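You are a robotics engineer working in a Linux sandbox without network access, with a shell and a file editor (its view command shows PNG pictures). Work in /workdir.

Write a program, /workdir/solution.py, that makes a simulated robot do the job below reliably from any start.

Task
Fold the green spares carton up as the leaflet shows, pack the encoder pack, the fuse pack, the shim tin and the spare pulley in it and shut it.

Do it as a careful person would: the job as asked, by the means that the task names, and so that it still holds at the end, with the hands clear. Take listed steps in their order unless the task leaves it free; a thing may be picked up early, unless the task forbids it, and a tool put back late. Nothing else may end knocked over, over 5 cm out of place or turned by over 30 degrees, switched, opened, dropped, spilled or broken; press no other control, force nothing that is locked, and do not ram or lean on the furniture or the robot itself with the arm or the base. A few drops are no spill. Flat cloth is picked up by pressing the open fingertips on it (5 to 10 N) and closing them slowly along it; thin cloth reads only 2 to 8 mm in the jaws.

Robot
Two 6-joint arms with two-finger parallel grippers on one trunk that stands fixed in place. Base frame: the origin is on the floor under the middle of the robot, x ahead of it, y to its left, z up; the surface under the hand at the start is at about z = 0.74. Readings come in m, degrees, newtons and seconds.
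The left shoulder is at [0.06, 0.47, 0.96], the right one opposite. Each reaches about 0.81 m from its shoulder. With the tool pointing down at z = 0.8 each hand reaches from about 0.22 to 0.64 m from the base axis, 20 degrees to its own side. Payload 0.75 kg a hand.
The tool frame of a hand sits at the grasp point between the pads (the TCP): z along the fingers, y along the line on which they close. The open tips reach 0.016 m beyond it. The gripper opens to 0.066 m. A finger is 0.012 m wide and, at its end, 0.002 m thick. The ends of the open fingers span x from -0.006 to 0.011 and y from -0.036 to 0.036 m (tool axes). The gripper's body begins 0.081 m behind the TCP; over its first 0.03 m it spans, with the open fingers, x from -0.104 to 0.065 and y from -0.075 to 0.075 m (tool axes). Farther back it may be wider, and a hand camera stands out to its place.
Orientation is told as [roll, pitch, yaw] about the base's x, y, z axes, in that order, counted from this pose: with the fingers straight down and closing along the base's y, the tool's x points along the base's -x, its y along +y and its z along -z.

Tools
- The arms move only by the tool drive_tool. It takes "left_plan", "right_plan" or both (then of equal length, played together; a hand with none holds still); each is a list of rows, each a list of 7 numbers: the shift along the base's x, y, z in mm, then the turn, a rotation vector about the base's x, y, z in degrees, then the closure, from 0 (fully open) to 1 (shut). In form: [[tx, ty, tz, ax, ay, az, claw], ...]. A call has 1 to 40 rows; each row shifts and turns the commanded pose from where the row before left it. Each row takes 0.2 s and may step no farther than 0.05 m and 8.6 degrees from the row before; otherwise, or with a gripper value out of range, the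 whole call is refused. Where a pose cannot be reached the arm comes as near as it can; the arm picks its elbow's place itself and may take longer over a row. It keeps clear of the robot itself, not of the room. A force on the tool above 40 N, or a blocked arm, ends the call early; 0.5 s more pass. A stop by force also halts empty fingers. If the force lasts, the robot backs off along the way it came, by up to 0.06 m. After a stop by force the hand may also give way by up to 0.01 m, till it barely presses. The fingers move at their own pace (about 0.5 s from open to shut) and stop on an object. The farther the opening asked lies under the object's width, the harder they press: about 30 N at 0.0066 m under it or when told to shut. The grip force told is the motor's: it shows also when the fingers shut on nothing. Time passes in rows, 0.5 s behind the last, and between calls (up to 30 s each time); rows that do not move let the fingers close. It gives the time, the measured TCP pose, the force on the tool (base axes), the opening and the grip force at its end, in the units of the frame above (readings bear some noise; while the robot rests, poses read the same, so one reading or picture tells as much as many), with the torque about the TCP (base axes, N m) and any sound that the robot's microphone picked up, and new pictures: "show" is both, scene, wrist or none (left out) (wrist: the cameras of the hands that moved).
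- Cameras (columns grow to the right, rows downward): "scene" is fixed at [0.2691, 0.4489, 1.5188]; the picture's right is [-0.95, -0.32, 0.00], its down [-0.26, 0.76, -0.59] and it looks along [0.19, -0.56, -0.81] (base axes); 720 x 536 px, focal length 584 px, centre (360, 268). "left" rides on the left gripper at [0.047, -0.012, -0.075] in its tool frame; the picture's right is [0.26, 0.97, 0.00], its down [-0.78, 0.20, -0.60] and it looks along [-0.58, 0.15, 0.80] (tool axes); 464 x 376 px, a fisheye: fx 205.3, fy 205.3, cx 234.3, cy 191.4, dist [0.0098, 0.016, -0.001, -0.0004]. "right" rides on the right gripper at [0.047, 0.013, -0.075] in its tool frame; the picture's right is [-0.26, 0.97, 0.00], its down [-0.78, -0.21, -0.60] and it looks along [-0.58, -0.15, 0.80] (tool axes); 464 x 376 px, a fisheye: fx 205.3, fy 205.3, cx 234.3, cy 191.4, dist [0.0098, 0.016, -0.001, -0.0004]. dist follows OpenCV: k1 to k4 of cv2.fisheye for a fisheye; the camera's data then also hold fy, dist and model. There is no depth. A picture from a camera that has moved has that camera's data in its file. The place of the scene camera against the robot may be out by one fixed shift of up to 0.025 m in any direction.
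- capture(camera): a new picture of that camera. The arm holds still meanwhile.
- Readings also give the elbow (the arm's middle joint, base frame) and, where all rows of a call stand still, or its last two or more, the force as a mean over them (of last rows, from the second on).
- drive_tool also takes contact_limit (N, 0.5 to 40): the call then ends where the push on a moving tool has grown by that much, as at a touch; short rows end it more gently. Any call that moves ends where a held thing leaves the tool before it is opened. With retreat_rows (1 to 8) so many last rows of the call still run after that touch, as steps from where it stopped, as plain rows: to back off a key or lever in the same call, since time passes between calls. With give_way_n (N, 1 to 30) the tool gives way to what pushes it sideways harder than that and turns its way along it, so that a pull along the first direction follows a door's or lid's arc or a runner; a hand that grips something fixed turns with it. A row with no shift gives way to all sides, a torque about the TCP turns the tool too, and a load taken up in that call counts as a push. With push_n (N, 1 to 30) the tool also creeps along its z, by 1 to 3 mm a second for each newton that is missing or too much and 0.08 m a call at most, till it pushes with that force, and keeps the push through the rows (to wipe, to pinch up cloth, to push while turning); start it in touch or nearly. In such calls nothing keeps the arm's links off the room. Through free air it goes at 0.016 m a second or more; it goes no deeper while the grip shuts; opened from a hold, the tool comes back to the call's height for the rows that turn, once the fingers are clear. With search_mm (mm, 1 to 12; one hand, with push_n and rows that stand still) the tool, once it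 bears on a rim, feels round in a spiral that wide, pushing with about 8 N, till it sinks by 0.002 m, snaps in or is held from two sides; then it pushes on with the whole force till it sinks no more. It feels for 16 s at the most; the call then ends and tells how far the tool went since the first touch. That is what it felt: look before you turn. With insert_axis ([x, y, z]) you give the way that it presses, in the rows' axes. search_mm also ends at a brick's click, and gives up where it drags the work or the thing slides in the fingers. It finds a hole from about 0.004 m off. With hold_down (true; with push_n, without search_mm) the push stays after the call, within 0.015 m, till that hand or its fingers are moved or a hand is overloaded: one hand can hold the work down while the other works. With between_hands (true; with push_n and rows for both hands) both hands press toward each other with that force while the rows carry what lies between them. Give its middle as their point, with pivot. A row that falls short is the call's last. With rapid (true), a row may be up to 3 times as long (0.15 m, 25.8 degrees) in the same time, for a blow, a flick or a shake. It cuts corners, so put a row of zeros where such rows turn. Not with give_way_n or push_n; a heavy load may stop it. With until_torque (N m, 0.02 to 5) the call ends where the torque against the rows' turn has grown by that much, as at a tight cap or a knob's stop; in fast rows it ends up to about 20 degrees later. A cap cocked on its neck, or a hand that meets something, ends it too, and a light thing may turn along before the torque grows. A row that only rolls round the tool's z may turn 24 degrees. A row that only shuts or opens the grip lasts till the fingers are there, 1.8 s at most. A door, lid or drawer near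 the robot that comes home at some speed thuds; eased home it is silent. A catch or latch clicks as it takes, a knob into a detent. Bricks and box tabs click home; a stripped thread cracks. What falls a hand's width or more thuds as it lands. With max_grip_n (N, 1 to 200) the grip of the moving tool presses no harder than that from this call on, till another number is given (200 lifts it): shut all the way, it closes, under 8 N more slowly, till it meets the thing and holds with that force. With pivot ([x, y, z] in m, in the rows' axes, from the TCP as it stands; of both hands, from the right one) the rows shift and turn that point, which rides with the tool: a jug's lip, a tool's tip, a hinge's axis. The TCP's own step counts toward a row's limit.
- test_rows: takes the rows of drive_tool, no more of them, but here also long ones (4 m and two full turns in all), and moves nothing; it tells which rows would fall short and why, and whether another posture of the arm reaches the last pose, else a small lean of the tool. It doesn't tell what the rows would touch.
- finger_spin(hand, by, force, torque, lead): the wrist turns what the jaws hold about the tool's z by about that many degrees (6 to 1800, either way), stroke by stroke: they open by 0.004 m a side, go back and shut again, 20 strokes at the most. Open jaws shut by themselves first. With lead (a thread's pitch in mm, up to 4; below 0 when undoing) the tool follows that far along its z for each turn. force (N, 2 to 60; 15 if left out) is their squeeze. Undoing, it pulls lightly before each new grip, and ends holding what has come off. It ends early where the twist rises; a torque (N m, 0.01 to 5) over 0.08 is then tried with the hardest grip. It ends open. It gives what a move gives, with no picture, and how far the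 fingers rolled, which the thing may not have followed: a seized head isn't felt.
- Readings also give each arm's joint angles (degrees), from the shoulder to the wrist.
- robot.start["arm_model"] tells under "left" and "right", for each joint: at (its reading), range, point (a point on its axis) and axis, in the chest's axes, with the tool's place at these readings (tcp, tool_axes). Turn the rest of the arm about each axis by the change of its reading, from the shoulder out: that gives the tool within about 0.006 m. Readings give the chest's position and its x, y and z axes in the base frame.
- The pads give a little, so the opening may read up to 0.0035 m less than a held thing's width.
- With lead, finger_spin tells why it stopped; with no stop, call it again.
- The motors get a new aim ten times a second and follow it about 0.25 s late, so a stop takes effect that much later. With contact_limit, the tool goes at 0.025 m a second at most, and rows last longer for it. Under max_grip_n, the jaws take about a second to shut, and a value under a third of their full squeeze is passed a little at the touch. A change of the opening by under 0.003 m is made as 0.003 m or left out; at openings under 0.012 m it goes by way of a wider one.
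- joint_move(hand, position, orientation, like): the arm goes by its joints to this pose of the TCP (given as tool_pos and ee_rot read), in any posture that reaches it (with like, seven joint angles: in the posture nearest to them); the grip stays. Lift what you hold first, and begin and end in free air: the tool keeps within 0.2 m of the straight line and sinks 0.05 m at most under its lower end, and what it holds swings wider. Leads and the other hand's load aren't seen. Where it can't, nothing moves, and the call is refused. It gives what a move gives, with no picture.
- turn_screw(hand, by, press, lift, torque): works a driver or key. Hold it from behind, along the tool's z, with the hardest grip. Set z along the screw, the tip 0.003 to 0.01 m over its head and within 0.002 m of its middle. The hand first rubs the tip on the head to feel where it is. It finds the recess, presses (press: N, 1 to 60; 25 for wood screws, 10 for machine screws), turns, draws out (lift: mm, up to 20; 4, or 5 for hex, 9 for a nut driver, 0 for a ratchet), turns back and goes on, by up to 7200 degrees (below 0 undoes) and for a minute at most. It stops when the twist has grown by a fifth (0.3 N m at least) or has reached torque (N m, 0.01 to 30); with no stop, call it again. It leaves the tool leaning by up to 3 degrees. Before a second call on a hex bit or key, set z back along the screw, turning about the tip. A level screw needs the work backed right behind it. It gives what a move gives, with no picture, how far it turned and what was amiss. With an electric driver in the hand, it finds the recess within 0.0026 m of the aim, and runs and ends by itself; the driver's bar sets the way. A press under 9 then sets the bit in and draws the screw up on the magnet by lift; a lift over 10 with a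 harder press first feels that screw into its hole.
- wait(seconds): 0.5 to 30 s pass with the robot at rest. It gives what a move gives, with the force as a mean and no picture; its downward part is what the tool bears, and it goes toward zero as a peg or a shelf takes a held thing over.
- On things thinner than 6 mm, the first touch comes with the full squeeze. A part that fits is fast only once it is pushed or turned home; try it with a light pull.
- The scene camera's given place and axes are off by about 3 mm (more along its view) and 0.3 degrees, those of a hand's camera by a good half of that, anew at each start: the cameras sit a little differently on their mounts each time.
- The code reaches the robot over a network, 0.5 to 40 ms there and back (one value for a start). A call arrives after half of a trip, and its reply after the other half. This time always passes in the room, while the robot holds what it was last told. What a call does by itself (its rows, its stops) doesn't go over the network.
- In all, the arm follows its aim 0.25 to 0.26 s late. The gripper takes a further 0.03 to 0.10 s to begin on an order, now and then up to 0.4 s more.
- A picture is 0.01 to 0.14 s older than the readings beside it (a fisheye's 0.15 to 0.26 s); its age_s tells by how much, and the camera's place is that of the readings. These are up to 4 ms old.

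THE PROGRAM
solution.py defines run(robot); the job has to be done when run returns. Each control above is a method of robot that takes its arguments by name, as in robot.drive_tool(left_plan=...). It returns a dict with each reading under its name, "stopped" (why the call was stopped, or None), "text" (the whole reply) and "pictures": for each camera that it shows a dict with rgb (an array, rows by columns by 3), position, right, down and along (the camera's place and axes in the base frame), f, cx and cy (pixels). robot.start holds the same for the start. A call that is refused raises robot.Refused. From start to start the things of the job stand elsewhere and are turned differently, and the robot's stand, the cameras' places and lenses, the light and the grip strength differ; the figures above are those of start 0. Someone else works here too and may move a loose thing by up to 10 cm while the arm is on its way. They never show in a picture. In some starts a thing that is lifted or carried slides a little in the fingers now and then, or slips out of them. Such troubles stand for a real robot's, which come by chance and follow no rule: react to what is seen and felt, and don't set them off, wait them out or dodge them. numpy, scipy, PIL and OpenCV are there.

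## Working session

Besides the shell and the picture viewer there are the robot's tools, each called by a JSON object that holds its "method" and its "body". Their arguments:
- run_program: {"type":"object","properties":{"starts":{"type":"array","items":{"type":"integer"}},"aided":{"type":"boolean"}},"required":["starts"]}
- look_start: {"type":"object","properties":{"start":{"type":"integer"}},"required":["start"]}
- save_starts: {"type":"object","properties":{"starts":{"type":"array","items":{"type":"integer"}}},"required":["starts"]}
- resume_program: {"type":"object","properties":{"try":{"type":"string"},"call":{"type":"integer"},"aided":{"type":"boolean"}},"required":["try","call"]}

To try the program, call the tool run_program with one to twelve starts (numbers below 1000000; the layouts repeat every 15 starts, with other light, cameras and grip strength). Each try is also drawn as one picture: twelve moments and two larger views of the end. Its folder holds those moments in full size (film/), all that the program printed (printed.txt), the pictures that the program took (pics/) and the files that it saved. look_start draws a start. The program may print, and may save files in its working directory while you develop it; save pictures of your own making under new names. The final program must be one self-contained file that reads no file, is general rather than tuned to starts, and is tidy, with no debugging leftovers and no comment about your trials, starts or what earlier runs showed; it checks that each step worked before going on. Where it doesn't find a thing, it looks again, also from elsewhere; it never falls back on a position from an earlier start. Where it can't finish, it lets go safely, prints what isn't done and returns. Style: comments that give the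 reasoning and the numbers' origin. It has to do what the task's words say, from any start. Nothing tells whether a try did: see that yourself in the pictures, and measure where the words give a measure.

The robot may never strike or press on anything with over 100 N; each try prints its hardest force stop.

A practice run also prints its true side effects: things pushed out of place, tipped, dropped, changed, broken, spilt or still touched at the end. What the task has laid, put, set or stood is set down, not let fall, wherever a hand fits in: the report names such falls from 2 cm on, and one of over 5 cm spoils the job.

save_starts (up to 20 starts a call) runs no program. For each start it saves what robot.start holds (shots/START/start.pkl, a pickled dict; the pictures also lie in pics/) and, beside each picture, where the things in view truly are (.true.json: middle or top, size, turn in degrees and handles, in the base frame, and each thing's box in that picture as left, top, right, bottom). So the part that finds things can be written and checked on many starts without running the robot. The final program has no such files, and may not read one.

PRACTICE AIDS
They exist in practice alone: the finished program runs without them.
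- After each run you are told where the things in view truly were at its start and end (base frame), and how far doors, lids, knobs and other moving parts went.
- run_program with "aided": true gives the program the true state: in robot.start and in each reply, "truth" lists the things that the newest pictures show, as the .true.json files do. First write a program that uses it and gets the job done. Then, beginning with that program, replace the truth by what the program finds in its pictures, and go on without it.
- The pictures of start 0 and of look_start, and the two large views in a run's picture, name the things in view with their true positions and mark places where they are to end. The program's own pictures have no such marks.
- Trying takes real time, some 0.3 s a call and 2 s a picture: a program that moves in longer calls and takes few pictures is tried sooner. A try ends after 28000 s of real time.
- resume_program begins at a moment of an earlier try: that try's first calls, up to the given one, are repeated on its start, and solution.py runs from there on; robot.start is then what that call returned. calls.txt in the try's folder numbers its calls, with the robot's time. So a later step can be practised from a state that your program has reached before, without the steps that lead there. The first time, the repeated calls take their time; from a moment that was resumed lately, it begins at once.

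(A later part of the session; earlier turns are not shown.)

```bash
cd /workdir; cat src/a_model.py src/b_vision.py
```

```text
"""Folds the green spares carton up, packs the four spares in it and shuts it.

Units are mm, degrees and newtons. Work on the carton is planned in its own frame: the
origin is on the table under the middle of the base, u points to the lid, v to the left
and z up. Whatever is done on both sides is written for the left and mirrored.

The arms are soft, their readings are some mm off and their force readings are mostly
friction. So a hand looks at the carton before it touches it, from the attitude it will
work in, and forces are set through the joints' stiffness instead of being read.
"""
from collections import namedtuple
from contextlib import suppress
from functools import partial
from itertools import product, takewhile

import cv2
import numpy as np
from scipy.spatial.transform import Rotation

TABLE = 740.  # height of the table top, from the task
CARD = 3.     # thickness of the card


class Trouble(Exception):
    """A step has not worked; the text says what was seen or felt."""


# ---------------------------------------------------------------- geometry

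def V(*a):
    return np.array(a, float)


def sind(a):
    return np.sin(np.radians(a))


def cosd(a):
    return np.cos(np.radians(a))


def norm(a):
    return np.linalg.norm(a, axis=-1)


def turn(vector):
    """Rotation matrix of a rotation vector."""
    v = np.radians(np.array(vector, float))
    a = np.sqrt(v @ v)
    if a < 1e-12:
        return np.eye(3)
    x, y, z = v / a
    K = np.array([[0, -z, y], [z, 0, -x], [-y, x, 0]])
    return np.eye(3) + np.sin(a) * K + (1 - np.cos(a)) * K @ K


def rotvec(R):
    return np.degrees(Rotation.from_matrix(R).as_rotvec())


def rx(a):
    return turn((a, 0, 0))


def ry(a):
    return turn((0, a, 0))


def rz(a):
    return turn((0, 0, a))


def lean_and_yaw(R):
    """A rotation as a turn about z followed by a lean; the four numbers blend without wrapping."""
    yaw = np.degrees(np.arctan2(R[1, 0] - R[0, 1], R[0, 0] + R[1, 1]))
    return np.r_[rotvec(R @ rz(-yaw)), yaw]


def wrap(a, period=360):
    return (a + period / 2) % period - period / 2


UP = V(0, 0, 1)


# ---------------------------------------------------------------- the carton

def mirrored(outline):
    return [(u, -v) for u, v in outline][::-1]


def symmetric(half):
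    return half + mirrored(half)


# The blank's outline and creases, measured in wrist pictures of it lying flat.
SIDE = [(-58.2, 91.5), (58.2, 91.5), (58.2, 135.3), (-58.2, 135.3)]
FRONT_EAR = [(-58.2, 94.6), (-58.2, 133.3), (-95, 133.3), (-114.2, 124.3), (-114.2, 94.6)]
BACK_EAR = [(58.2, 94.6), (108.2, 94.6), (108.2, 124.3), (90, 133.3), (58.2, 133.3)]
WING = [(110.5, 87.3), (210.9, 87.3), (197.3, 123.5), (149.5, 123.5), (135, 116.2),
        (122, 107.3), (114, 98.3)]
INNER = [(-152.8, 32), (-156.1, 34), (-156.1, 68), (-152.8, 70), (-152.8, 87.7), (-111.4, 89.3)]

# Every crease is at 0 degrees in the flat blank and at 90 in the shut carton.
Panel = namedtuple('Panel', 'parent hinge axis outline')
PANELS = {
    'base': Panel(None, None, None, symmetric([(-61.5, 91.5), (61.5, 91.5)])),
    'left side': Panel('base', (0, 91.5), (1, 0), SIDE),
    'right side': Panel('base', (0, -91.5), (-1, 0), mirrored(SIDE)),
    'left front ear': Panel('left side', (-58.2, 0), (0, 1), FRONT_EAR),
    'right front ear': Panel('right side', (-58.2, 0), (0, 1), mirrored(FRONT_EAR)),
    'left back ear': Panel('left side', (58.2, 0), (0, -1), BACK_EAR),
    'right back ear': Panel('right side', (58.2, 0), (0, -1), mirrored(BACK_EAR)),
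    'front wall': Panel('base', (-61.5, 0), (0, 1), symmetric([(-104.5, 93), (-61.5, 93)])),
    'wall top': Panel('front wall', (-104.5, 0), (0, 1),
                      symmetric([(-111.4, 89.3), (-104.5, 89.3)])),
    'inner wall': Panel('wall top', (-111.4, 0), (0, 1), symmetric(INNER)),
    'back wall': Panel('base', (61.5, 0), (0, -1), symmetric([(61.5, 91.8), (104.8, 91.8)])),
    'lid': Panel('back wall', (104.8, 0), (0, -1), symmetric([(104.8, 88.7), (218, 88.7)])),
    'left wing': Panel('lid', (0, 87.3), (1, 0), WING),
    'right wing': Panel('lid', (0, -87.3), (-1, 0), mirrored(WING)),
    'tuck': Panel('lid', (218, 0), (0, -1), symmetric([(218, 83.2), (252.8, 72)])),
}
NAMES = list(PANELS)
CREASES = NAMES[1:]


def placed(angles):
    """Rotation and shift that take each panel from the flat blank to its folded place."""
    out = {'base': (np.eye(3), np.zeros(3))}
    for name in CREASES:
        panel = PANELS[name]
        R, t = out[panel.parent]
        hinge = V(*panel.hinge, CARD / 2)
        Q = turn(V(*panel.axis, 0) * angles.get(name, 0))
        out[name] = R @ Q, t + R @ (hinge - Q @ hinge)
    return out


def family(name):
    """Indices of a panel and of all that hang on it."""
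    return [NAMES.index(name)] + [i for n in CREASES if PANELS[n].parent == name
                                  for i in family(n)]


def draw_blank():
    """Map of the flat blank in half millimetres, holding each panel's index."""
    labels = np.full((600, 900), -1, 'i2')
    for i in reversed(range(len(NAMES))):
        mask = np.zeros(labels.shape, 'u1')
        corners = (np.array(PANELS[NAMES[i]].outline) + [180, 150]) * 32
        cv2.fillPoly(mask, [np.round(corners).astype('i4')], 1, shift=4)
        labels[mask > 0] = i
    return labels


LABELS = draw_blank()


def panel_at(uv):
    k = np.round((uv + [180, 150]) * 2).clip(0, [899, 599]).astype(int)
    return LABELS[k[..., 1], k[..., 0]]


def panel_edges():
    """Points every 3 mm round each panel: their places, their outward normals, their panels
    and the crease they lie on (0 for a cut edge)."""
    found = []
    for i, name in enumerate(NAMES):
        a = np.array(PANELS[name].outline, float)
        b = np.roll(a, -1, 0)
        sense = np.sign(np.sum(a[:, 0] * b[:, 1] - a[:, 1] * b[:, 0]))
        for A, B in zip(a, b):
            along = (B - A) / norm(B - A)
            out = V(along[1], -along[0]) * sense
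            for s in np.arange(2.5, norm(B - A) - 2, 3):
                beyond = panel_at(A + along * s + 0.9 * out)
                found.append((*(A + along * s), *out, 0, i, 0 if beyond < 0 else max(i, beyond)))
    for v in np.r_[35:68:3, -35:-68:-3]:  # the two slots in the base
        found += [(-57.7, v, 1, 0, 0, 0, 0), (-53, v, -1, 0, 0, 0, 0)]
    found = np.array(found)
    return found[:, :2], found[:, 2:5], *found[:, 5:].T.astype(int)


def dense(outline):
    """An outline in short pieces, for a fisheye bends long ones."""
    corners = np.c_[outline, np.zeros(len(outline))]
    return np.vstack([np.linspace(a, b, int(norm(b - a) / 8) + 1, endpoint=False)
                      for a, b in zip(corners, np.roll(corners, -1, 0))])


EDGE_AT, EDGE_OUT, EDGE_PANEL, EDGE_CREASE = panel_edges()
OUTLINES = [dense(panel.outline) for panel in PANELS.values()]


class Carton:
    """Where the carton stands (x, y, yaw) and how far each crease is folded."""

    def __init__(self, pose, angles=None):
        self.pose = np.array(pose, float)
        self.angles = dict(angles or dict.fromkeys(CREASES, 0.))

    def copy(self):
        return Carton(self.pose, self.angles)

    def panels(self):
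        """All panels' rotations and shifts in the base frame."""
        R, t = (np.array(a) for a in zip(*placed(self.angles).values()))
        Q = rz(self.pose[2])
        return Q @ R, t @ Q.T + V(*self.pose[:2], TABLE)


# ---------------------------------------------------------------- seeing the carton

def project(cam, points):
    """Pixels of base-frame points in a wrist camera (OpenCV's fisheye model)."""
    x, y, z = np.moveaxis((points - cam['at']) @ cam['axes'], -1, 0)
    r = np.hypot(x, y) + 1e-9
    t = np.arctan2(r, z)
    t2, k = np.minimum(t * t, 3), cam['dist']
    s = t * (1 + t2 * (k[0] + t2 * (k[1] + t2 * (k[2] + t2 * k[3])))) / r
    return np.stack([x * s * cam['f'] + cam['cx'], y * s * cam['fy'] + cam['cy']], -1)


def sample(image, pixels):
    """An image's values at any array of pixels; 0 outside it."""
    flat = pixels.reshape(-1, 2).astype('f4')
    grid = np.resize(flat, (len(flat) // 1000 + 1, 1000, 2))
    out = cv2.remap(image, grid, None, cv2.INTER_LINEAR)
    return out.reshape(-1, *image.shape[2:])[:len(flat)].reshape(*pixels.shape[:-1], *image.shape[2:])


def square(size):
    return np.ones((size, size), 'u1')


class View:
    """A wrist picture. `fix` is the shift and turn (about the TCP) from where the hand is
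    read to where it truly is; `trust` is how far off that may be."""

    def __init__(self, picture, tcp, mount=0, fix=(0,) * 6, trust=(5, 5, 5, 3, 3, 3)):
        self.picture, self.tcp, self.mount = picture, tcp, mount
        self.guess, self.fix, self.trust = V(*fix), V(*fix), V(*trust)
        self.rgb = cv2.GaussianBlur(picture['rgb'].astype('f4'), (0, 0), 0.8)
        r, g, b = cv2.split(self.rgb)
        self.bright = r + g + b
        # The table has more red than green and the card more green than red, in any light.
        self.contrast = g - r
        green = self.contrast / (self.bright + 30)
        level = np.median(green[green > 0.06]) if (green > 0.06).sum() > 200 else 0.15
        self.green = green / np.float32(level)
        # The arms are dark and colourless; what they cover tells nothing.
        self.warm = (r - b) / (self.bright + 30)
        shade = self.bright / np.percentile(self.bright, 80)
        self.dark = ((self.green < 0.35) & (shade < np.where(self.warm < 0.13, 0.55, 0.3))).astype('u1')
        covered = cv2.dilate(cv2.morphologyEx(self.dark, cv2.MORPH_OPEN, square(5)), square(7))
        self.free = np.pad(1 - covered[3:-3, 3:-3], 3).astype('f4')

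    def hide(self, corners):
        """Leaves out what lies behind a convex thing."""
        cv2.fillConvexPoly(self.free, cv2.convexHull(project(self.camera(), corners).astype('i4')), 0)

    def camera(self):
        p, R = self.picture, turn(self.fix[3:])
        at = self.tcp + self.fix[:3] + R @ (p['position'] * 1000 + self.mount - self.tcp)
        return dict(p, at=at, axes=R @ np.c_[p['right'], p['down'], p['along']])


def cast(R, t, eye, points):
    """How far along each ray from the eye to a point (1 = at it) the first panel lies."""
    nearest = np.full(len(points), np.inf)
    for i in range(len(NAMES)):
        e, d = R[i].T @ (eye - t[i]), (points - eye) @ R[i]
        for face in (0, CARD):
            s = (face - e[2]) / (d[:, 2] + 1e-9)
            hit = (s > 0) & (s < nearest) & (panel_at(e[:2] + s[:, None] * d[:, :2]) == i)
            nearest[hit] = s[hit]
    return nearest


Edges = namedtuple('Edges', 'flat panel pixel normal weight')


def visible_edges(carton, view, panels=range(len(NAMES))):
    """The edge points that should show in a view as green against something else."""
    (R, t), cam = carton.panels(), view.camera()
    folded = [i for i in panels if carton.angles.get(NAMES[i], 90) > 30]  # with 0, for cut edges
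    eye, k = cam['at'], np.isin(EDGE_PANEL, panels) & np.isin(EDGE_CREASE, folded)
    if carton.angles['inner wall'] > 30:  # the slots are filled
        k &= (EDGE_PANEL > 0) | (EDGE_CREASE > 0) | (abs(EDGE_AT[:, 1]) > 80) | (EDGE_AT[:, 0] > 0)
    i = EDGE_PANEL[k]
    upper = (np.sum(R[:, :, 2] * (eye - t), 1) > CARD / 2)[i]  # the face turned to the eye
    flat = np.c_[EDGE_AT[k], CARD * upper]
    P = np.einsum('nij,nj->ni', R[i], flat) + t[i]
    out = np.einsum('nij,nj->ni', R[i], EDGE_OUT[k])
    face = R[i][:, :, 2] * np.where(upper, 1, -1)[:, None]
    along, pixel = np.cross(out, face), project(cam, P)
    tangent = project(cam, P + along) - pixel
    length = norm(tangent) + 1e-9
    normal = tangent[:, ::-1] * [1, -1] / length[:, None]
    breadth = np.sum((pixel - project(cam, P - out)) * normal, 1)
    normal *= np.sign(breadth)[:, None]
    cut_shows = np.sum((project(cam, P - CARD * face) - pixel) * normal, 1) > 1  # it is brown
    cut_shows &= EDGE_CREASE[k] == 0
    distance = norm(P - eye)
    scale = distance / cam['f']
    past = np.cross(along, P - eye)
    past *= (np.sign(np.sum(past * out, 1)) / norm(past) * (1.5 * scale + 0.5))[:, None]
    ok = (((1 - cast(R, t, eye, P - 1.2 * out)) * distance < 2) & (abs(breadth) * scale > 0.12)
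          & (np.isinf(cast(R, t, eye, P + past)) | cut_shows) & (sample(view.free, pixel) > 0.99))
    return Edges(flat[ok], i[ok], pixel[ok], normal[ok], np.minimum(1.5 * length[ok], 1))


def profile(view, edges, reach):
    """Across each edge point, every half pixel: how surely (0 to 1) and how sharply the
    green ends there, and the offsets."""
    offsets = np.arange(-reach - 2, reach + 2.01, 0.5)
    line = edges.pixel[:, None] + edges.normal[:, None] * offsets[:, None]
    green, contrast = sample(view.green, line), sample(view.contrast, line)
    drop = green[:, :-8] - green[:, 8:]
    ok = (green[:, :-8] > 0.5) & (sample(view.free, line)[:, 4:-4] > 0.99)
    sharp = (contrast[:, 2:-6] - contrast[:, 6:-2]) * ok * (drop > 0.3)
    return np.clip(1.5 * drop, 0, 1) * ok, sharp, offsets[4:-4]


def support(carton, view):
    """Weight of the edge points that should show, and of those that do."""
    edges = visible_edges(carton, view)
    return edges.weight.sum(), edges.weight @ profile(view, edges, 2)[0].max(1)


def peaks(values, offsets):
    """Place of each row's highest value, between the samples, and that value."""
    k = values.argmax(1).clip(1, len(offsets) - 2)
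    a, b, c = (values[np.arange(len(k)), k + j] for j in (-1, 0, 1))
    inside = values.argmax(1) == k
    step = np.clip(0.5 * (a - c) / np.minimum(a - 2 * b + c, -1e-3), -0.5, 0.5)
    return offsets[k] + step * (offsets[1] - offsets[0]), b * inside


def solve(misses, x, guess, trust, weight, reach):
    """Robust least squares on misses(x), in pixels, with a prior on x."""
    r = misses(x)
    J = np.stack([(r - misses(x + 0.01 * d)) / 0.01 for d in np.eye(len(x))], 1)
    for power in (1, 1, 2, 2):
        w = weight / (1 + (r / (0.3 * reach)) ** 2) ** power / (2 * max(1, reach / 4) ** 2)
        H = J.T @ (J * w[:, None]) + np.diag(trust ** -2.)
        x = x + np.linalg.solve(H, J.T @ (w * r) - (x - guess) / trust ** 2)
        r = misses(x)
    return x


def fit(carton, view, guess, pose_trust, angle_trust, reaches, leave_out=()):
    """Moves the carton's pose, the given creases and the view's fix till the edges match."""
    names = list(angle_trust)
    panels = [i for i in range(len(NAMES)) if i not in leave_out]
    x = np.r_[carton.pose, view.fix, [carton.angles[n] for n in names]]
    x0 = np.r_[guess.pose, view.guess, [guess.angles[n] for n in names]]
    trust = np.r_[pose_trust, view.trust, list(angle_trust.values())]
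    for reach in reaches:
        edges = visible_edges(carton, view, panels)
        _, sharp, offsets = profile(view, edges, reach)
        shift, height = peaks(sharp * np.exp(-0.5 * (offsets / (reach + 1)) ** 2 * (reach > 4)), offsets)
        found = edges.pixel + edges.normal * shift[:, None]

        def misses(x):
            carton.pose, view.fix = x[:3], x[3:9]
            carton.angles.update(zip(names, x[9:]))
            R, t = carton.panels()
            P = np.einsum('nij,nj->ni', R[edges.panel], edges.flat) + t[edges.panel]
            return np.sum((found - project(view.camera(), P)) * edges.normal, 1)

        x = solve(misses, x, x0, trust, edges.weight * (height > 4), reach)


def draw(carton, view):
    """Where the model has green in a view: on the panels, but not on their brown cut edges."""
    (R, t), cam = carton.panels(), view.camera()
    image = np.zeros(view.green.shape, 'u1')

    def pixels(points):
        return np.round(project(cam, points) * 8).astype('i4')

    for i, outline in enumerate(OUTLINES):
        for face in (0, CARD):
            cv2.fillPoly(image, [pixels((outline + face * UP) @ R[i].T + t[i])], 1, shift=3)
    middle = np.einsum('nij,nj->ni', R[EDGE_PANEL], np.c_[EDGE_AT, 0 * EDGE_PANEL + CARD / 2]) + t[EDGE_PANEL]
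    out, face = np.einsum('nij,nj->ni', R[EDGE_PANEL], EDGE_OUT), R[EDGE_PANEL, :, 2]
    shows = ((np.sum(out * (cam['at'] - middle), 1) > 0.3 * norm(cam['at'] - middle))
             & (cast(R, t, cam['at'], middle + out) > 1) & (EDGE_CREASE == 0))
    corners = [middle + 1.5 * a * np.cross(out, face) + 1.2 * b * face for a, b in ((1, 1), (1, -1), (-1, -1), (-1, 1))]
    for patch in pixels(np.stack(corners, 1)[shows]):
        cv2.fillConvexPoly(image, patch, 0, shift=3)
    return image


def scan(carton, view, name, low, high):
    """Sets a crease to the angle between low and high that the picture bears out best. It
    leaves the expected angle only for more than a pixel of evidence to the degree."""
    trial, seen = carton.copy(), (2 * view.green.clip(0, 1) - 1) * view.free

    def score(angle):
        trial.angles[name] = angle
        return np.sum(draw(trial, view) * seen) - abs(angle - carton.angles[name])

    rough = max(np.arange(low, high + 0.1, 2.5), key=score)
    carton.angles[name] = max(rough + V(-1, 0, 1), key=score)


def search(carton, views, spans):
    """Coarse search for the carton within spans (x, y, yaw) of its pose: seen from where
    the cameras are, its panels have to be green and a band of table round it must not be."""
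    folded = placed(carton.angles)
    grid = np.mgrid[-176:260:14, -147:148:14].reshape(2, -1).T.astype(float)
    on = np.array([folded[NAMES[i]][0] @ V(*p, CARD) + folded[NAMES[i]][1]
                   for p, i in zip(grid, panel_at(grid)) if i >= 0])
    gap = norm(grid[:, None] - on[:, :2]).min(1)
    off = np.c_[grid, 0 * gap][(gap > 12) & (gap < 32)]
    points, sign = np.r_[on, off], np.r_[np.ones(len(on)), -np.ones(len(off))]
    images = [(cv2.GaussianBlur((2 * v.green.clip(0, 1) - 1) * v.free, (0, 0), 2), v.camera())
              for v in views]
    for steps in ((12, 12, 6), (3, 3, 2)):
        xs, ys, yaws = (c + np.arange(-s, s + 1, d) for c, s, d in zip(carton.pose, spans, steps))
        places = np.stack(np.meshgrid(xs, ys, [TABLE]), -1).reshape(-1, 1, 3)
        scores = np.array([sum(sample(image, project(cam, places + points @ rz(yaw).T)) @ sign
                               for image, cam in images) for yaw in yaws])
        i, j = np.unravel_index(scores.argmax(), scores.shape)
        carton.pose, spans = V(*places[j, 0, :2], yaws[i]), steps


def match(carton, view, pose_trust, unsure, reaches):
    """One fit, with edges sought so many pixels off. Returns the share of the expected edges
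    that then show, the carton and the view's fix."""
    found, guess = carton.copy(), carton.copy()
    view.fix = view.guess.copy()
    skipped = [i for name in unsure for i in family(name)]
    bent = {n: 2.5 for n in CREASES if abs(found.angles[n]) > 1 and NAMES.index(n) not in skipped}
    fit(found, view, guess, pose_trust, bent, reaches, skipped)
    if unsure:
        for name in unsure:
            scan(found, view, name, *unsure[name])
            guess.angles[name] = found.angles[name]
        bent = {n: 2.5 for n in CREASES if abs(found.angles[n]) > 1}
        fit(found, view, guess, pose_trust, bent, (5, 3, 2))
    expected, seen = support(found, view)
    return seen / (expected + 15), found, view.fix


def locate(carton, view, pose_trust, unsure=()):
    """The carton as a view shows it, starting from what is known, or None if the picture does
    not bear it out. `unsure` gives the range of each crease that may have changed."""
    near = 20, 14, 9, 6, 4, 3, 2
    fits = [match(carton, view, pose_trust, unsure, near)]
    if fits[0][0] < 0.7:  # from close by, 10 mm of error are 40 pixels
        fits.append(match(carton, view, pose_trust, unsure, (45, 45, 30, 30) + near))
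    share, found, view.fix = max(fits, key=lambda result: result[0])
    return found if share > 0.5 else None


# The fingers' outline near the tips, measured in wrist pictures: for each straight edge its
# start (y from the jaw), its direction, a way out of the finger and the stretch used.
FINGER_LINES = [
    ((-1.44, 0, 16), (-0.305, 0.07, -1), (-1, 0, 0), range(3, 36, 2)),
    ((8.21, 2, 16), (0.206, 0.412, -1), (1, 1, 0), range(3, 36, 2)),
    ((0, 0, 15.35), (1, 0, 0), (0, 0, 1), range(7)),
]


def finger_edges(width):
    rows = [np.array([V(*start) + V(0, width / 2, 0) + s * V(*along), along, out]) * [1, side, 1]
            for side in (1, -1) for start, along, out, stretch in FINGER_LINES for s in stretch]
    return np.moveaxis(rows, 1, 0)


def mount_error(view, R, width):
    """How far (tool axes) a wrist camera sits from its given place, by its own fingertips."""
    cam = view.camera()
    at, along, out = (a @ R.T for a in finger_edges(width))
    at, x = at + view.tcp, np.zeros(3)
    for reach in (10, 6, 3, 2):
        pixel = project(cam, at - R @ x)
        normal = (project(cam, at - R @ x + along) - pixel)[:, ::-1] * [1, -1]
        normal *= (np.sign(np.sum((project(cam, at - R @ x + out) - pixel) * normal, 1)) / norm(normal))[:, None]
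        offsets = np.arange(-reach - 1, reach + 1.01, 0.5)
        bright = sample(view.bright, pixel[:, None] + normal[:, None] * offsets[:, None])
        shift, height = peaks(bright[:, 4:] - bright[:, :-4], offsets[2:-2])
        found = pixel + normal * shift[:, None]
        x = solve(lambda x: np.sum((found - project(cam, at - R @ x)) * normal, 1),
                  x, np.zeros(3), np.full(3, 2.), height > 25, reach)
    return x
```

```bash
cd /workdir; cat src/c_items.py
```

```text
# ---------------------------------------------------------------- seeing the spares

# Length, width and height, measured in the pictures; what is as long as wide is round.
ITEMS = {'encoder pack': (54, 38, 18), 'fuse pack': (50, 34, 18),
         'shim tin': (40, 40, 18), 'spare pulley': (39, 39, 17)}

# The part of the table that the arms work on, as a map with a cell every CELL mm.
CELL = 1.5
MAP = np.moveaxis(np.mgrid[200:710:CELL, -460:460:CELL], 0, -1)


def cell(xy):
    k = np.round((np.asarray(xy)[..., :2] - MAP[0, 0]) / CELL).astype(int).clip(0, np.array(MAP.shape[:2]) - 1)
    return k[..., 0], k[..., 1]


def disc(diameter):
    return cv2.getStructuringElement(cv2.MORPH_ELLIPSE, (int(diameter / CELL) | 1,) * 2)


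def colours(view):
    """Masks of each item's colour, of what is 'flat' (table or card) and of what is 'seen' (not
    behind an arm). Colours are taken against the table's, which takes out the camera's cast."""
    r, g, b = cv2.split(view.rgb)
    red, yellow = (r - g) / (view.bright + 15), (g - b) / (view.bright + 15)
    wood = (red > 0.02) & (red < 0.13) & (yellow > 0.04) & (yellow < 0.18)
    wood &= view.bright > 0.5 * np.percentile(view.bright, 80)
    if wood.sum() < 500:
        raise Trouble('the table is not in view')
    red, yellow = red - np.median(red[wood]), yellow - np.median(yellow[wood])
    light = view.bright / np.median(view.bright[wood])
    card = (red < -0.12) & (yellow > -0.11) & (view.green > 0.5)
    dark = (light < 0.5) & (abs(red + 0.04) < 0.06) & (yellow > -0.16) & (yellow < -0.02) | (light < 0.15)
    dark &= view.green < 0.5  # not the shade in the carton
    _, parts, sizes, _ = cv2.connectedComponentsWithStats(cv2.morphologyEx(dark.astype('u1'), cv2.MORPH_OPEN, square(3)))
    arms = (parts > 0) & (sizes[parts, cv2.CC_STAT_AREA] > 12000)  # they join the dark rim
    seen = cv2.dilate(arms.astype('u1'), square(5)) == 0
    return {'encoder pack': (yellow < -0.16) & (red < -0.08),
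            'fuse pack': (yellow > 0.09) & (abs(red) < 0.07),
            'shim tin': seen & (light > 0.45) & (yellow < -0.04) & (yellow > -0.15) & (red < -0.02) & ~card,
            'spare pulley': seen & dark & (view.green < 0.25),
            'tray': (yellow > 0.09) | (red > 0.1),
            'flat': card | (abs(red) < 0.04) & (abs(yellow) < 0.05) & ~dark,
            'seen': seen}


def from_above(view, mask, z):
    """A mask laid on the map, as if all that it shows lay at height z over the table."""
    pixels = project(view.camera(), np.dstack([MAP, np.full(MAP.shape[:2], TABLE + z)]))
    return (sample(mask.astype('f4'), pixels) > 0.5).astype('u1')


def match_outline(outline, size, eye, top):
    """Place and yaw of the block or drum whose outline, thrown from the eye on the plane of its
    top, is most like a convex outline; and how far they still differ (mm)."""
    length, width, height = size
    angles = np.arange(0, 360, 10)
    ways = np.c_[cosd(angles), sind(angles)]
    reach = (outline @ ways.T).max(0)
    shrink = (eye[2] - top) / (eye[2] - top + height)  # the foot is farther from the eye
    A, fits = np.c_[ways, np.ones(len(ways))], []
    for yaw in np.arange(0, 180, 2) if length > width else [0]:
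        half = ((length * abs(cosd(angles - yaw)) + width * abs(sind(angles - yaw))) / 2
                if length > width else width / 2)
        x = np.r_[outline.mean(0), 0]
        for _ in range(3):
            rim = ways @ x[:2] + half
            miss = reach - x[2] - np.maximum(rim, shrink * rim + (1 - shrink) * ways @ eye[:2])
            x = x + np.linalg.lstsq(A, miss, rcond=None)[0]
        fits.append((np.hypot(miss.std(), x[2] / 2), x[0], x[1], yaw))
    misfit, *pose = min(fits)
    return V(*pose), misfit


def find_item(view, masks, name, near=None, within=np.inf, floor=0):
    """x, y and yaw of an item, or None. Of the patches of its colour the best shaped counts."""
    size = ITEMS[name]
    patch = from_above(view, masks[name], floor + size[2])
    patch = cv2.morphologyEx(patch, cv2.MORPH_OPEN, square(2))
    patch = cv2.morphologyEx(patch, cv2.MORPH_CLOSE, disc(16 if name == 'shim tin' else 7))  # over the print
    best = (5. if floor else 3., None)  # in the carton, shade and fingers cut into the outline
    for contour in cv2.findContours(patch, cv2.RETR_EXTERNAL, cv2.CHAIN_APPROX_SIMPLE)[0]:
        hull = cv2.convexHull(contour)
        area = cv2.contourArea(hull)
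        if 0.5 < area * CELL ** 2 / (size[0] * size[1]) < 2.2 and cv2.contourArea(contour) > 0.75 * area:
            pose, misfit = match_outline(MAP[hull[:, 0, 1], hull[:, 0, 0]], size, view.camera()['at'],
                                         TABLE + floor + size[2])
            if misfit < best[0] and (near is None or norm(pose[:2] - near[:2]) < within):
                best = misfit, pose
    return best[1]


def footprint(pose, size, grow=0):
    """Points round an item's foot."""
    length, width, _ = size
    a = np.arange(0, 360, 30)
    rim = np.c_[cosd(a), sind(a)]
    rim = (np.sign(rim) if length > width else rim) * (V(length, width) / 2 + grow)
    return pose[:2] + rim @ rz(pose[2])[:2, :2].T


def paint(image, outline):
    rows, columns = cell(outline)
    cv2.fillPoly(image, [np.c_[columns, rows].astype('i4')], 1)


def room_round(taken):
    """Each cell's distance from the nearest one that is taken."""
    return cv2.distanceTransform((taken == 0).astype('u1'), cv2.DIST_L2, 5).clip(0, 999) * CELL


class Table:
    """Where the items lie and what else stands on the table."""

    def __init__(self):
        self.items, self.packed = {}, {}
        self.seen, self.flat, self.trays, self.tall = np.zeros((4, *MAP.shape[:2]), 'u1')

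    def take_in(self, view, side):
        """Adds a view from above by the hand on that side. Returns the items it shows."""
        masks, shown = colours(view), []
        flat = masks['flat'].astype('u1')
        for name, size in ITEMS.items():
            pose = None if name in self.packed else find_item(view, masks, name)
            if pose is None:
                continue
            corners = [(*p, TABLE + z) for p in footprint(pose, size, 5) for z in (0, size[2])]
            cv2.fillConvexPoly(flat, cv2.convexHull(project(view.camera(), np.array(corners)).astype('i4')), 1)
            moved = name not in self.items or norm(pose[:2] - self.items[name][:2]) > 30
            if moved or side * pose[1] > 0:  # a hand judges best what it will pick up
                self.items[name] = pose
            shown.append(name)
        self.seen |= from_above(view, masks['seen'], 0)
        self.flat |= from_above(view, flat & masks['seen'], 0)  # parallax hides a different strip each time
        self.trays |= from_above(view, masks['tray'] & masks['seen'], 15)
        return shown

    def standing(self):
        """What stands about, without the thin rim of the card."""
        return cv2.morphologyEx(self.seen & (1 - self.flat), cv2.MORPH_OPEN, disc(9))

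    def note_tall(self):
        """Marks whatever stands within reach and is not one of the low yellow and red trays. The
        marks stay, for from another side its colours may pass for a tray's or the card's."""
        trays = cv2.morphologyEx(cv2.morphologyEx(self.trays, cv2.MORPH_OPEN, disc(5)), cv2.MORPH_CLOSE, disc(60))
        within = (MAP[..., 0] > self.edge() + 40) & (MAP[..., 0] < 610)
        self.tall |= cv2.morphologyEx(self.standing() & (room_round(trays) > 20) & within, cv2.MORPH_OPEN, disc(20))

    def taken(self, but):
        taken = self.standing()
        for name, pose in self.items.items():
            if name != but:
                paint(taken, footprint(pose, ITEMS[name]))
        return taken

    def edge(self):
        """x of the table's near edge."""
        middle = abs(MAP[0, :, 1]) < 330
        floor = self.standing()[:80, middle].sum(1) > 0.5 * self.seen[:80, middle].sum(1)
        return MAP[np.flatnonzero(np.r_[True, floor])[-1], 0, 0]

    def station(self, pose, near, far, right, left):
        """The pose nearest to the given one that has so much free table on each side."""
        x, xs, ys = max(pose[0], self.edge() + near), MAP[:, 0, 0], MAP[0, :, 1]
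        lane = self.standing()[(xs > x - near + 20) & (xs < x + far)].sum(0)
        y = min(pose[1] + np.arange(-60, 61, 5),
                key=lambda y: lane[(ys > y - right) & (ys < y + left)].sum() + 2 * abs(y - pose[1]))
        return V(x, y, pose[2])
```

```bash
cd /workdir; cat src/d_arm.py
```

```text
# ---------------------------------------------------------------- the arms

DOWN = np.diag([-1., 1, -1])  # the tool's axes with the fingers down, closing along y
OPEN = 66.
BETWEEN, LOWER = V(3, 0, 16), V(3, OPEN / 2, 16)  # between the fingertips; the near one, open
# Links and ranges as in robot.start['arm_model'], whose third joint never moves.
UPPER_ARM, FOREARM, HAND = V(60, 0, 300), 300., 200.
LOWEST, HIGHEST = V(-172, -101, 16, -172, -102, -172), V(172, 68, 175, 172, 123, 172)
# Measured by pressing on the table (N m/rad) and by reversing each joint (degrees).
STIFFNESS = V(67, 270, 210, 40, 110, 10)
SLACK = V(0.12, 0.68, 0.44, 0.11, 0.19, 0.12)


def forward(shoulder, q):
    upper = rz(q[0]) @ ry(q[1])
    lower = upper @ ry(q[2])
    R = lower @ rz(q[3]) @ ry(q[4]) @ rz(q[5])
    return shoulder + upper @ UPPER_ARM + FOREARM * lower[:, 2] + HAND * R[:, 2], R


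def inverse(shoulder, p, R, near):
    """Joint angles for a pose, the nearest to `near`. Out of reach, the elbow is straight."""
    wrist = p - HAND * R[:, 2] - shoulder
    upper, kink = norm(UPPER_ARM), np.arctan2(UPPER_ARM[0], UPPER_ARM[2])
    bend = np.arccos(np.clip((wrist @ wrist - upper ** 2 - FOREARM ** 2) / (2 * upper * FOREARM), -1, 1))
    pitch = (np.arctan2(norm(wrist[:2]), wrist[2]) - kink
             - np.arctan2(FOREARM * np.sin(bend), upper + FOREARM * np.cos(bend)))
    arm = np.degrees([np.arctan2(wrist[1], wrist[0]), pitch, bend + kink])
    M = (rz(arm[0]) @ ry(arm[1] + arm[2])).T @ R
    q = np.r_[arm, np.degrees([np.arctan2(M[1, 2], M[0, 2]), np.arccos(np.clip(M[2, 2], -1, 1)),
                               np.arctan2(M[2, 1], -M[2, 0])])]
    flipped = q * [1, 1, 1, 1, -1, 1] + [0, 0, 0, 180, 0, 180]
    return near + min((wrap(q - near), wrap(flipped - near)), key=lambda d: abs(d).sum())


def in_range(q):
    return bool(np.all((q > LOWEST) & (q < HIGHEST)))


class To:
    """A point on a hand's way: where its tip is, how it is turned from fingers-down, how wide
    it is open (None: as before) and the force it exerts there."""

    def __init__(self, at=None, R=None, width=None, force=(0, 0, 0)):
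        self.at, self.R, self.width, self.force = at, R, width, V(*force)


class Frame:
    """Upright axes on the table, mirrored left to right if side is -1."""

    def __init__(self, pose=(0, 0, 0), side=1):
        self.origin, self.mirror = V(*pose[:2], TABLE), np.diag([1., side, 1])
        self.axes = rz(pose[2]) @ self.mirror


def jacobian(shoulder, q, tip):
    """What a degree of each joint does to a point of the tool (mm, base axes) and to the
    tool's attitude (degrees, its own axes)."""
    p, R = forward(shoulder, q)
    moved = [forward(shoulder, q + d) for d in np.eye(6) * 0.01]
    return np.stack([np.r_[P - p + (Q - R) @ tip, np.degrees((R.T @ Q)[[2, 0, 1], [1, 2, 0]])]
                     for P, Q in moved], 1) / 0.01


class Lag:
    """How far an arm stops short of its aim, learnt by a Kalman filter as it moves. Each joint
    lags by its slack (friction) in the sense it last moved in, by its sag under gravity and by
    some 0.2 degrees that hold only near a posture. The last six figures are the shift and turn
    from the aim as counted here to the robot's own, which is never told."""

    def __init__(self):
        self.sense = np.zeros(6)
        self.x = np.r_[SLACK, 0, -1.4, np.zeros(16)]
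        self.P = np.diag(np.r_[0.2 * SLACK, 0.1, 0.7, 0.5, 0.1, 0.3, 0.1, [0.2] * 6, np.zeros(6)] ** 2)

    def lose_aim(self, shoulder, q):
        """At the start and after a stop, the robot's aim is what keeps the arm where it is."""
        self.sense[:], self.x[18:] = 0, 0
        self.x[18:21] = self.aim(shoulder, q, 0)[0] - forward(shoulder, q)[0]
        self.P[18:], self.P[:, 18:] = 0, 0
        self.P[18:, 18:] = np.diag([4, 4, 6, 1, 1, 0.5]) ** 2

    def follow(self, change):
        self.sense = np.clip(self.sense + change / 0.1, -1, 1)
        keep = np.ones(24)
        keep[12:18] = np.exp(-norm(change) / 30)
        self.x *= keep
        self.P = self.P * np.outer(keep, keep) + np.diag(1 - keep ** 2) * 0.2 ** 2

    def terms(self, q):
        forearm = sind(q[1] + q[2])
        levers = 1, (sind(q[1] + 11) + forearm) / 1.4, forearm, 1, 1, 1
        return np.c_[np.diag(self.sense), np.diag(levers), np.eye(6)]

    def aim(self, shoulder, q, load):
        p, R = forward(shoulder, q + self.terms(q) @ self.x[:18] + load)
        return p - self.x[18:21], R @ turn(-self.x[21:])

    def learn(self, shoulder, q, aim):
        aimed = inverse(shoulder, aim[0] + self.x[18:21], aim[1] @ turn(self.x[21:]), q)
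        k = abs(self.sense) == 1
        miss = (aimed - q - self.terms(q) @ self.x[:18])[k].clip(-3, 3)
        H = np.c_[self.terms(q), -np.linalg.inv(jacobian(shoulder, q, np.zeros(3)))][k]
        noise = V(0.1, 0.15, 0.15, 0.3, 0.15, 0.3)[k]
        gain = self.P @ H.T @ np.linalg.inv(H @ self.P @ H.T + np.diag(noise ** 2))
        self.x += gain @ miss
        self.P -= gain @ H @ self.P


class Arm:
    """Turns a way for the fingertip into rows that allow for friction, load and sag."""

    def __init__(self, name, side, reading):
        self.name, self.side, self.shoulder = name, side, V(60, 470 * side, 960)
        self.frame, self.tip, self.lag, self.load = Frame(), BETWEEN, Lag(), None
        self.mount, self.fixes, self.fix, self.hold_fix = np.zeros(3), [], np.zeros(6), None
        self.q = V(-55 * side, 20, 75, 0, 85, -55 * side)
        self.read(reading)
        self.width = self.opening
        self.restart()

    def read(self, reading):
        angles = reading[self.name + '_ee_rot']
        self.pose = (np.array(reading[self.name + '_tool_pos']) * 1000,
                     Rotation.from_euler('xyz', angles, degrees=True).as_matrix() @ DOWN)
        self.opening = reading[self.name + '_width'] * 1000

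    def restart(self):
        self.aim = self.goal = self.pose
        self.q, self.force = self.joints(self.pose), np.zeros(3)
        self.lag.lose_aim(self.shoulder, self.q)

    def settle(self):
        """Makes where the hand is its goal. No joint has to move then, so none lags."""
        self.goal, self.q, self.lag.sense[:] = self.pose, self.joints(self.pose), 0

    def set_out(self, push=(0, 0, 0)):
        """Friction will act against the way still to go from here, and against a push (mm)."""
        self.q = self.joints((self.pose[0] - self.frame.axes @ push, self.pose[1]))

    def joints(self, pose):
        return inverse(self.shoulder, *pose, self.q)

    def as_read(self, at, R):
        """The reading at which the tip truly is at `at` and the tool truly turned by R."""
        f = self.frame
        R = f.axes @ R @ f.mirror @ DOWN
        return f.origin + f.axes @ at - R @ f.mirror @ self.tip - self.fix[:3], turn(-self.fix[3:]) @ R

    def as_true(self, p, R):
        f, R = self.frame, turn(self.fix[3:]) @ R
        return f.axes.T @ (p + self.fix[:3] + R @ f.mirror @ self.tip - f.origin), f.axes.T @ R @ DOWN @ f.mirror

    @property
    def at(self):
        return self.as_true(*self.pose)[0]

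    def levers(self):
        """Metres that the tip moves, in the frame's axes, for a radian of each joint."""
        J = jacobian(self.shoulder, self.q, self.frame.mirror @ self.tip)
        return self.frame.axes.T @ np.degrees(J[:3]) / 1000

    def spring(self):
        """The tip's stiffness in N/mm."""
        J = self.levers()
        return np.linalg.inv(J / STIFFNESS @ J.T) / 1000

    def make_up(self, force, at, axes=(1, 1, 1)):
        """`force`, grown by most of what the tip still lacks to get to `at` along the given axes."""
        return np.clip(force + 0.6 * self.spring() @ ((at - self.at) * axes) * axes, -9, 9)

    def sway(self, at):
        """The same for the waist alone, which is soft and has next to no friction."""
        lever = self.levers()[:, 0]
        return 0.8 * STIFFNESS[0] * lever * (lever @ (at - self.at) / 1000) / (lever @ lever) ** 2

    def path(self, way, step, swing):
        (p, R), width, force = self.as_true(*self.goal), self.width, self.force
        path, Q = [], self.frame.mirror @ self.frame.axes  # the wrist's roll counts from straight ahead
        for to in way:
            P = p if to.at is None else V(*to.at)
            a = lean_and_yaw(Q @ R)
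            by = 0 * a if to.R is None else lean_and_yaw(Q @ to.R) - a
            width = width if to.width is None else to.width
            n = int(max(norm(P - p) / step, norm(by) / swing, norm(to.force - force) / 5) + 0.999) or 1
            path += [(p + (P - p) * s, Q.T @ turn((a + by * s)[:3]) @ rz((a + by * s)[3]), width,
                      force + (to.force - force) * s) for s in np.arange(1, n + 1) / n]
            p, R, _, force = path[-1]
        return path

    def check(self, path):
        q = self.q
        for at, R, _, _ in path:
            before, q = q, inverse(self.shoulder, *self.as_read(at, R), q)
            if np.any((q < np.minimum(LOWEST, before - 0.5)) | (q > np.maximum(HIGHEST, before + 0.5))):
                raise Trouble(f'the {self.name} arm cannot reach')

    def row(self, at, R, width, force):
        """The row that takes the hand on to one point of a path."""
        self.goal, self.width, self.force = self.as_read(at, R), width, force
        q = self.joints(self.goal)
        self.lag.follow(q - self.q)
        self.q = q
        p, R = self.lag.aim(self.shoulder, q, np.degrees(force @ self.levers() / STIFFNESS))
        shift, by = p - self.aim[0], rotvec(R @ self.aim[1].T)
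        share = 1 / max(1, norm(shift) / 49, norm(by) / 8.5)  # the limits of a row
        self.aim = self.aim[0] + share * shift, turn(share * by) @ self.aim[1]
        return [float(x) for x in (*(share * shift), *(share * by), np.clip(1 - width / OPEN, 0, 1))]

    def learn(self):
        """To be called at rest in free air."""
        self.q = self.joints(self.pose)
        self.lag.learn(self.shoulder, self.q, self.aim)


class Stopped(Trouble):
    """The robot has ended a move early."""


class Bot:
    """The robot and what is known of the table. `near` is the arm on the side that the frame
    calls left and does the work; `far` mostly holds the carton."""

    def __init__(self, robot):
        self.robot = robot
        self.arms = Arm('left', 1, robot.start), Arm('right', -1, robot.start)
        self.table, self.carton, self.holder, self.place = Table(), None, None, None
        self.clicked = False
        self.use(1)

    def use(self, side, on_carton=False):
        self.side, self.on_carton = side, on_carton
        self.near, self.far = self.arms[::side]
        for arm in self.arms:
            arm.frame = Frame(self.carton.pose if on_carton else (0, 0, 0), side)

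    def mine(self, name):
        """The full name of the near arm's 'side', 'wing', ..."""
        return f'{self.near.name} {name}'

    def note(self, reading):
        for arm in self.arms:
            arm.read(reading)
        self.clicked |= 'click' in reading['text']
        if reading['stopped']:
            for arm in self.arms:
                arm.restart()
            raise Stopped(reading['stopped'])
        for arm in self.arms:
            if f'{arm.name} hand out of reach' in reading['text']:
                arm.restart()
                raise Trouble(f'the {arm.name} hand has not got where it was sent')

    def pinch(self, arm, way, what):
        """Shuts a hand on the double front wall. The jaws may be late, or a fingertip stuck on the base."""
        self.move(**self.way(arm, way), step=12, rest=4, max_grip_n=200)
        if arm.opening > 11:
            self.move(**self.way(arm, [To(arm.at + 2 * UP, force=3 * UP)]), rest=6)
        if not 4 < arm.opening < 14:
            raise Trouble(f'the {what} is not in the fingers')

    def wait(self, seconds):
        self.note(self.robot.wait(seconds=seconds))

    def move(self, near=(), far=(), step=25, swing=6, rest=0, **options):
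        """Plays ways for one or both hands, then `rest` rows of standing still."""
        paths = {arm: arm.path(way, step, swing) for arm, way in ((self.near, near), (self.far, far)) if way}
        rows = max(map(len, paths.values())) + rest
        for arm, path in paths.items():
            arm.check(path)
            path += [path[-1]] * (rows - len(path))
        for i in range(0, rows, 40):
            plans = {arm.name + '_plan': [arm.row(*point) for point in path[i:i + 40]]
                     for arm, path in paths.items()}
            try:
                reading = self.robot.drive_tool(**plans, **options)
            except self.robot.Refused as refusal:
                reading = dict(self.robot.wait(seconds=0.5), stopped=str(refusal))
            self.note(reading)

    def glide(self, near=(), far=(), within=None, step=40):
        """A move through free air, corrected till the tips are `within` mm of their goals."""
        for _ in range(3):
            self.move(near, far, step=step, swing=7.5, rest=2)
            for arm, way in ((self.near, near), (self.far, far)):
                if way:
                    arm.learn()
            near, far = ([To()] if way and within and norm(arm.at - arm.as_true(*arm.goal)[0]) > within else ()
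                         for arm, way in ((self.near, near), (self.far, far)))
            if not near and not far:
                return

    def way(self, arm, way):
        """`way` as the argument that move and glide take for that arm."""
        return {'near' if arm is self.near else 'far': way}

    def view(self, arm):
        """A picture from a hand at rest. Its fix is expected near the mean of the last ones:
        it changes by some 3 mm and a degree with the posture."""
        picture = self.robot.capture(camera=arm.name)['pictures'][arm.name]
        tcp, R = arm.pose
        if arm.fixes:
            fix = np.mean(arm.fixes[-6:], 0) * [0.8, 0.8, 1, 1, 1, 0.9]  # or it drifts with the carton's pose
            return View(picture, tcp, R @ arm.mount, fix, (4, 4, 3, 2, 2, 1.5))
        return View(picture, tcp, R @ arm.mount, arm.fix, (7, 7, 5, 3, 3, 3))

    def look(self, arm, moved=True, unsure=()):
        """Finds the carton from where a hand is, and with it that hand's fix. `moved` tells that
        it may have been touched since it was last seen. Returns the view."""
        view = self.view(arm)
        if arm.load:
            view.hide(arm.pose[0] + np.array(list(product((-30, 34), (-22, 22), (0, 24)))) @ arm.pose[1].T + view.fix[:3])
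        found = locate(self.carton, view, (6, 6, 3) if moved else (1, 1, 0.5), unsure)
        if found is None:
            shifted = self.carton.copy()
            search(shifted, [view], (108, 108, 30))
            found = locate(shifted, view, (20, 20, 6), unsure)
        if found is None:
            raise Trouble('the carton does not look as expected')
        self.carton, arm.fix = found, view.fix
        arm.fixes.append(view.fix)
        if self.holder:
            self.holder.anchor = self.holder.arm.pose[0]
        self.use(self.side, self.on_carton)
        return view

    def approach(self, arm, way, moved=True, unsure=()):
        """Goes along a way that ends near the carton and looks; again if that was not there."""
        for _ in range(3):
            self.glide(**self.way(arm, way))
            goal, R = arm.as_true(*arm.goal)
            try:
                self.look(arm, moved, unsure)
            except Trouble:  # more of it shows from farther back
                self.glide(**self.way(arm, [To(goal + 45 * R[:, 2])]))
                self.look(arm, True, unsure)
                self.glide(**self.way(arm, [To(goal, R)]))
                return
            here = arm.as_true(*arm.goal)[0]
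            arm.goal = arm.as_read(here, R)  # the next move puts the attitude right, too
            if norm(here - goal) < 20:
                return
            way, moved = way[-1:], True
        raise Trouble('the carton is not where it was seen')

    def servo(self, way, extra=(0, 0, 0), axes=(1, 1, 1), again=0, **options):
        """Takes the near hand through points in touch with the card. After each, `extra` force
        is added for what it still falls short along the given axes (the waist yields 5 mm to a
        newton), and the holder is braced against the push. Returns that force."""
        extra = V(*extra) * axes
        for to in way + way[-1:] * again:
            force, at, far = to.force + extra, to.at, ()
            if self.holder:
                at, far = at + self.holder.drift(), [To(force=self.holder.force(force))]
            for last in (False, False, True):
                self.near.set_out()
                try:
                    self.move([To(at, to.R, to.width, force)], far, **options)
                    break
                except Stopped as stop:  # card that slides between the fingers counts as lost
                    if last or 'left the tool' not in str(stop):
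                        raise
            extra = self.near.make_up(extra, at, axes)
            if self.holder:
                self.holder.brace()
        return extra


class Holder:
    """A hand that holds the carton where it has got hold of it."""

    def __init__(self, arm, press, grip):
        """It presses down with one force and can bear the other sideways."""
        self.arm, self.press, self.grip = arm, -press * UP, grip
        self.anchor, self.extra = arm.pose[0], np.zeros(3)

    def force(self, push):
        """The table's friction takes about half of a push on the carton."""
        along = self.extra - 0.5 * push * [1, 1, 0]
        return self.press + along / max(1, norm(along) / self.grip)

    def drift(self):
        """How far the carton has been pushed along with the hand."""
        return self.arm.frame.axes.T @ (self.arm.pose[0] - self.anchor) * [1, 1, 0]

    def brace(self):
        self.extra[:2] = np.clip(self.extra - 0.5 * self.arm.spring() @ self.drift(), -8, 8)[:2]
```

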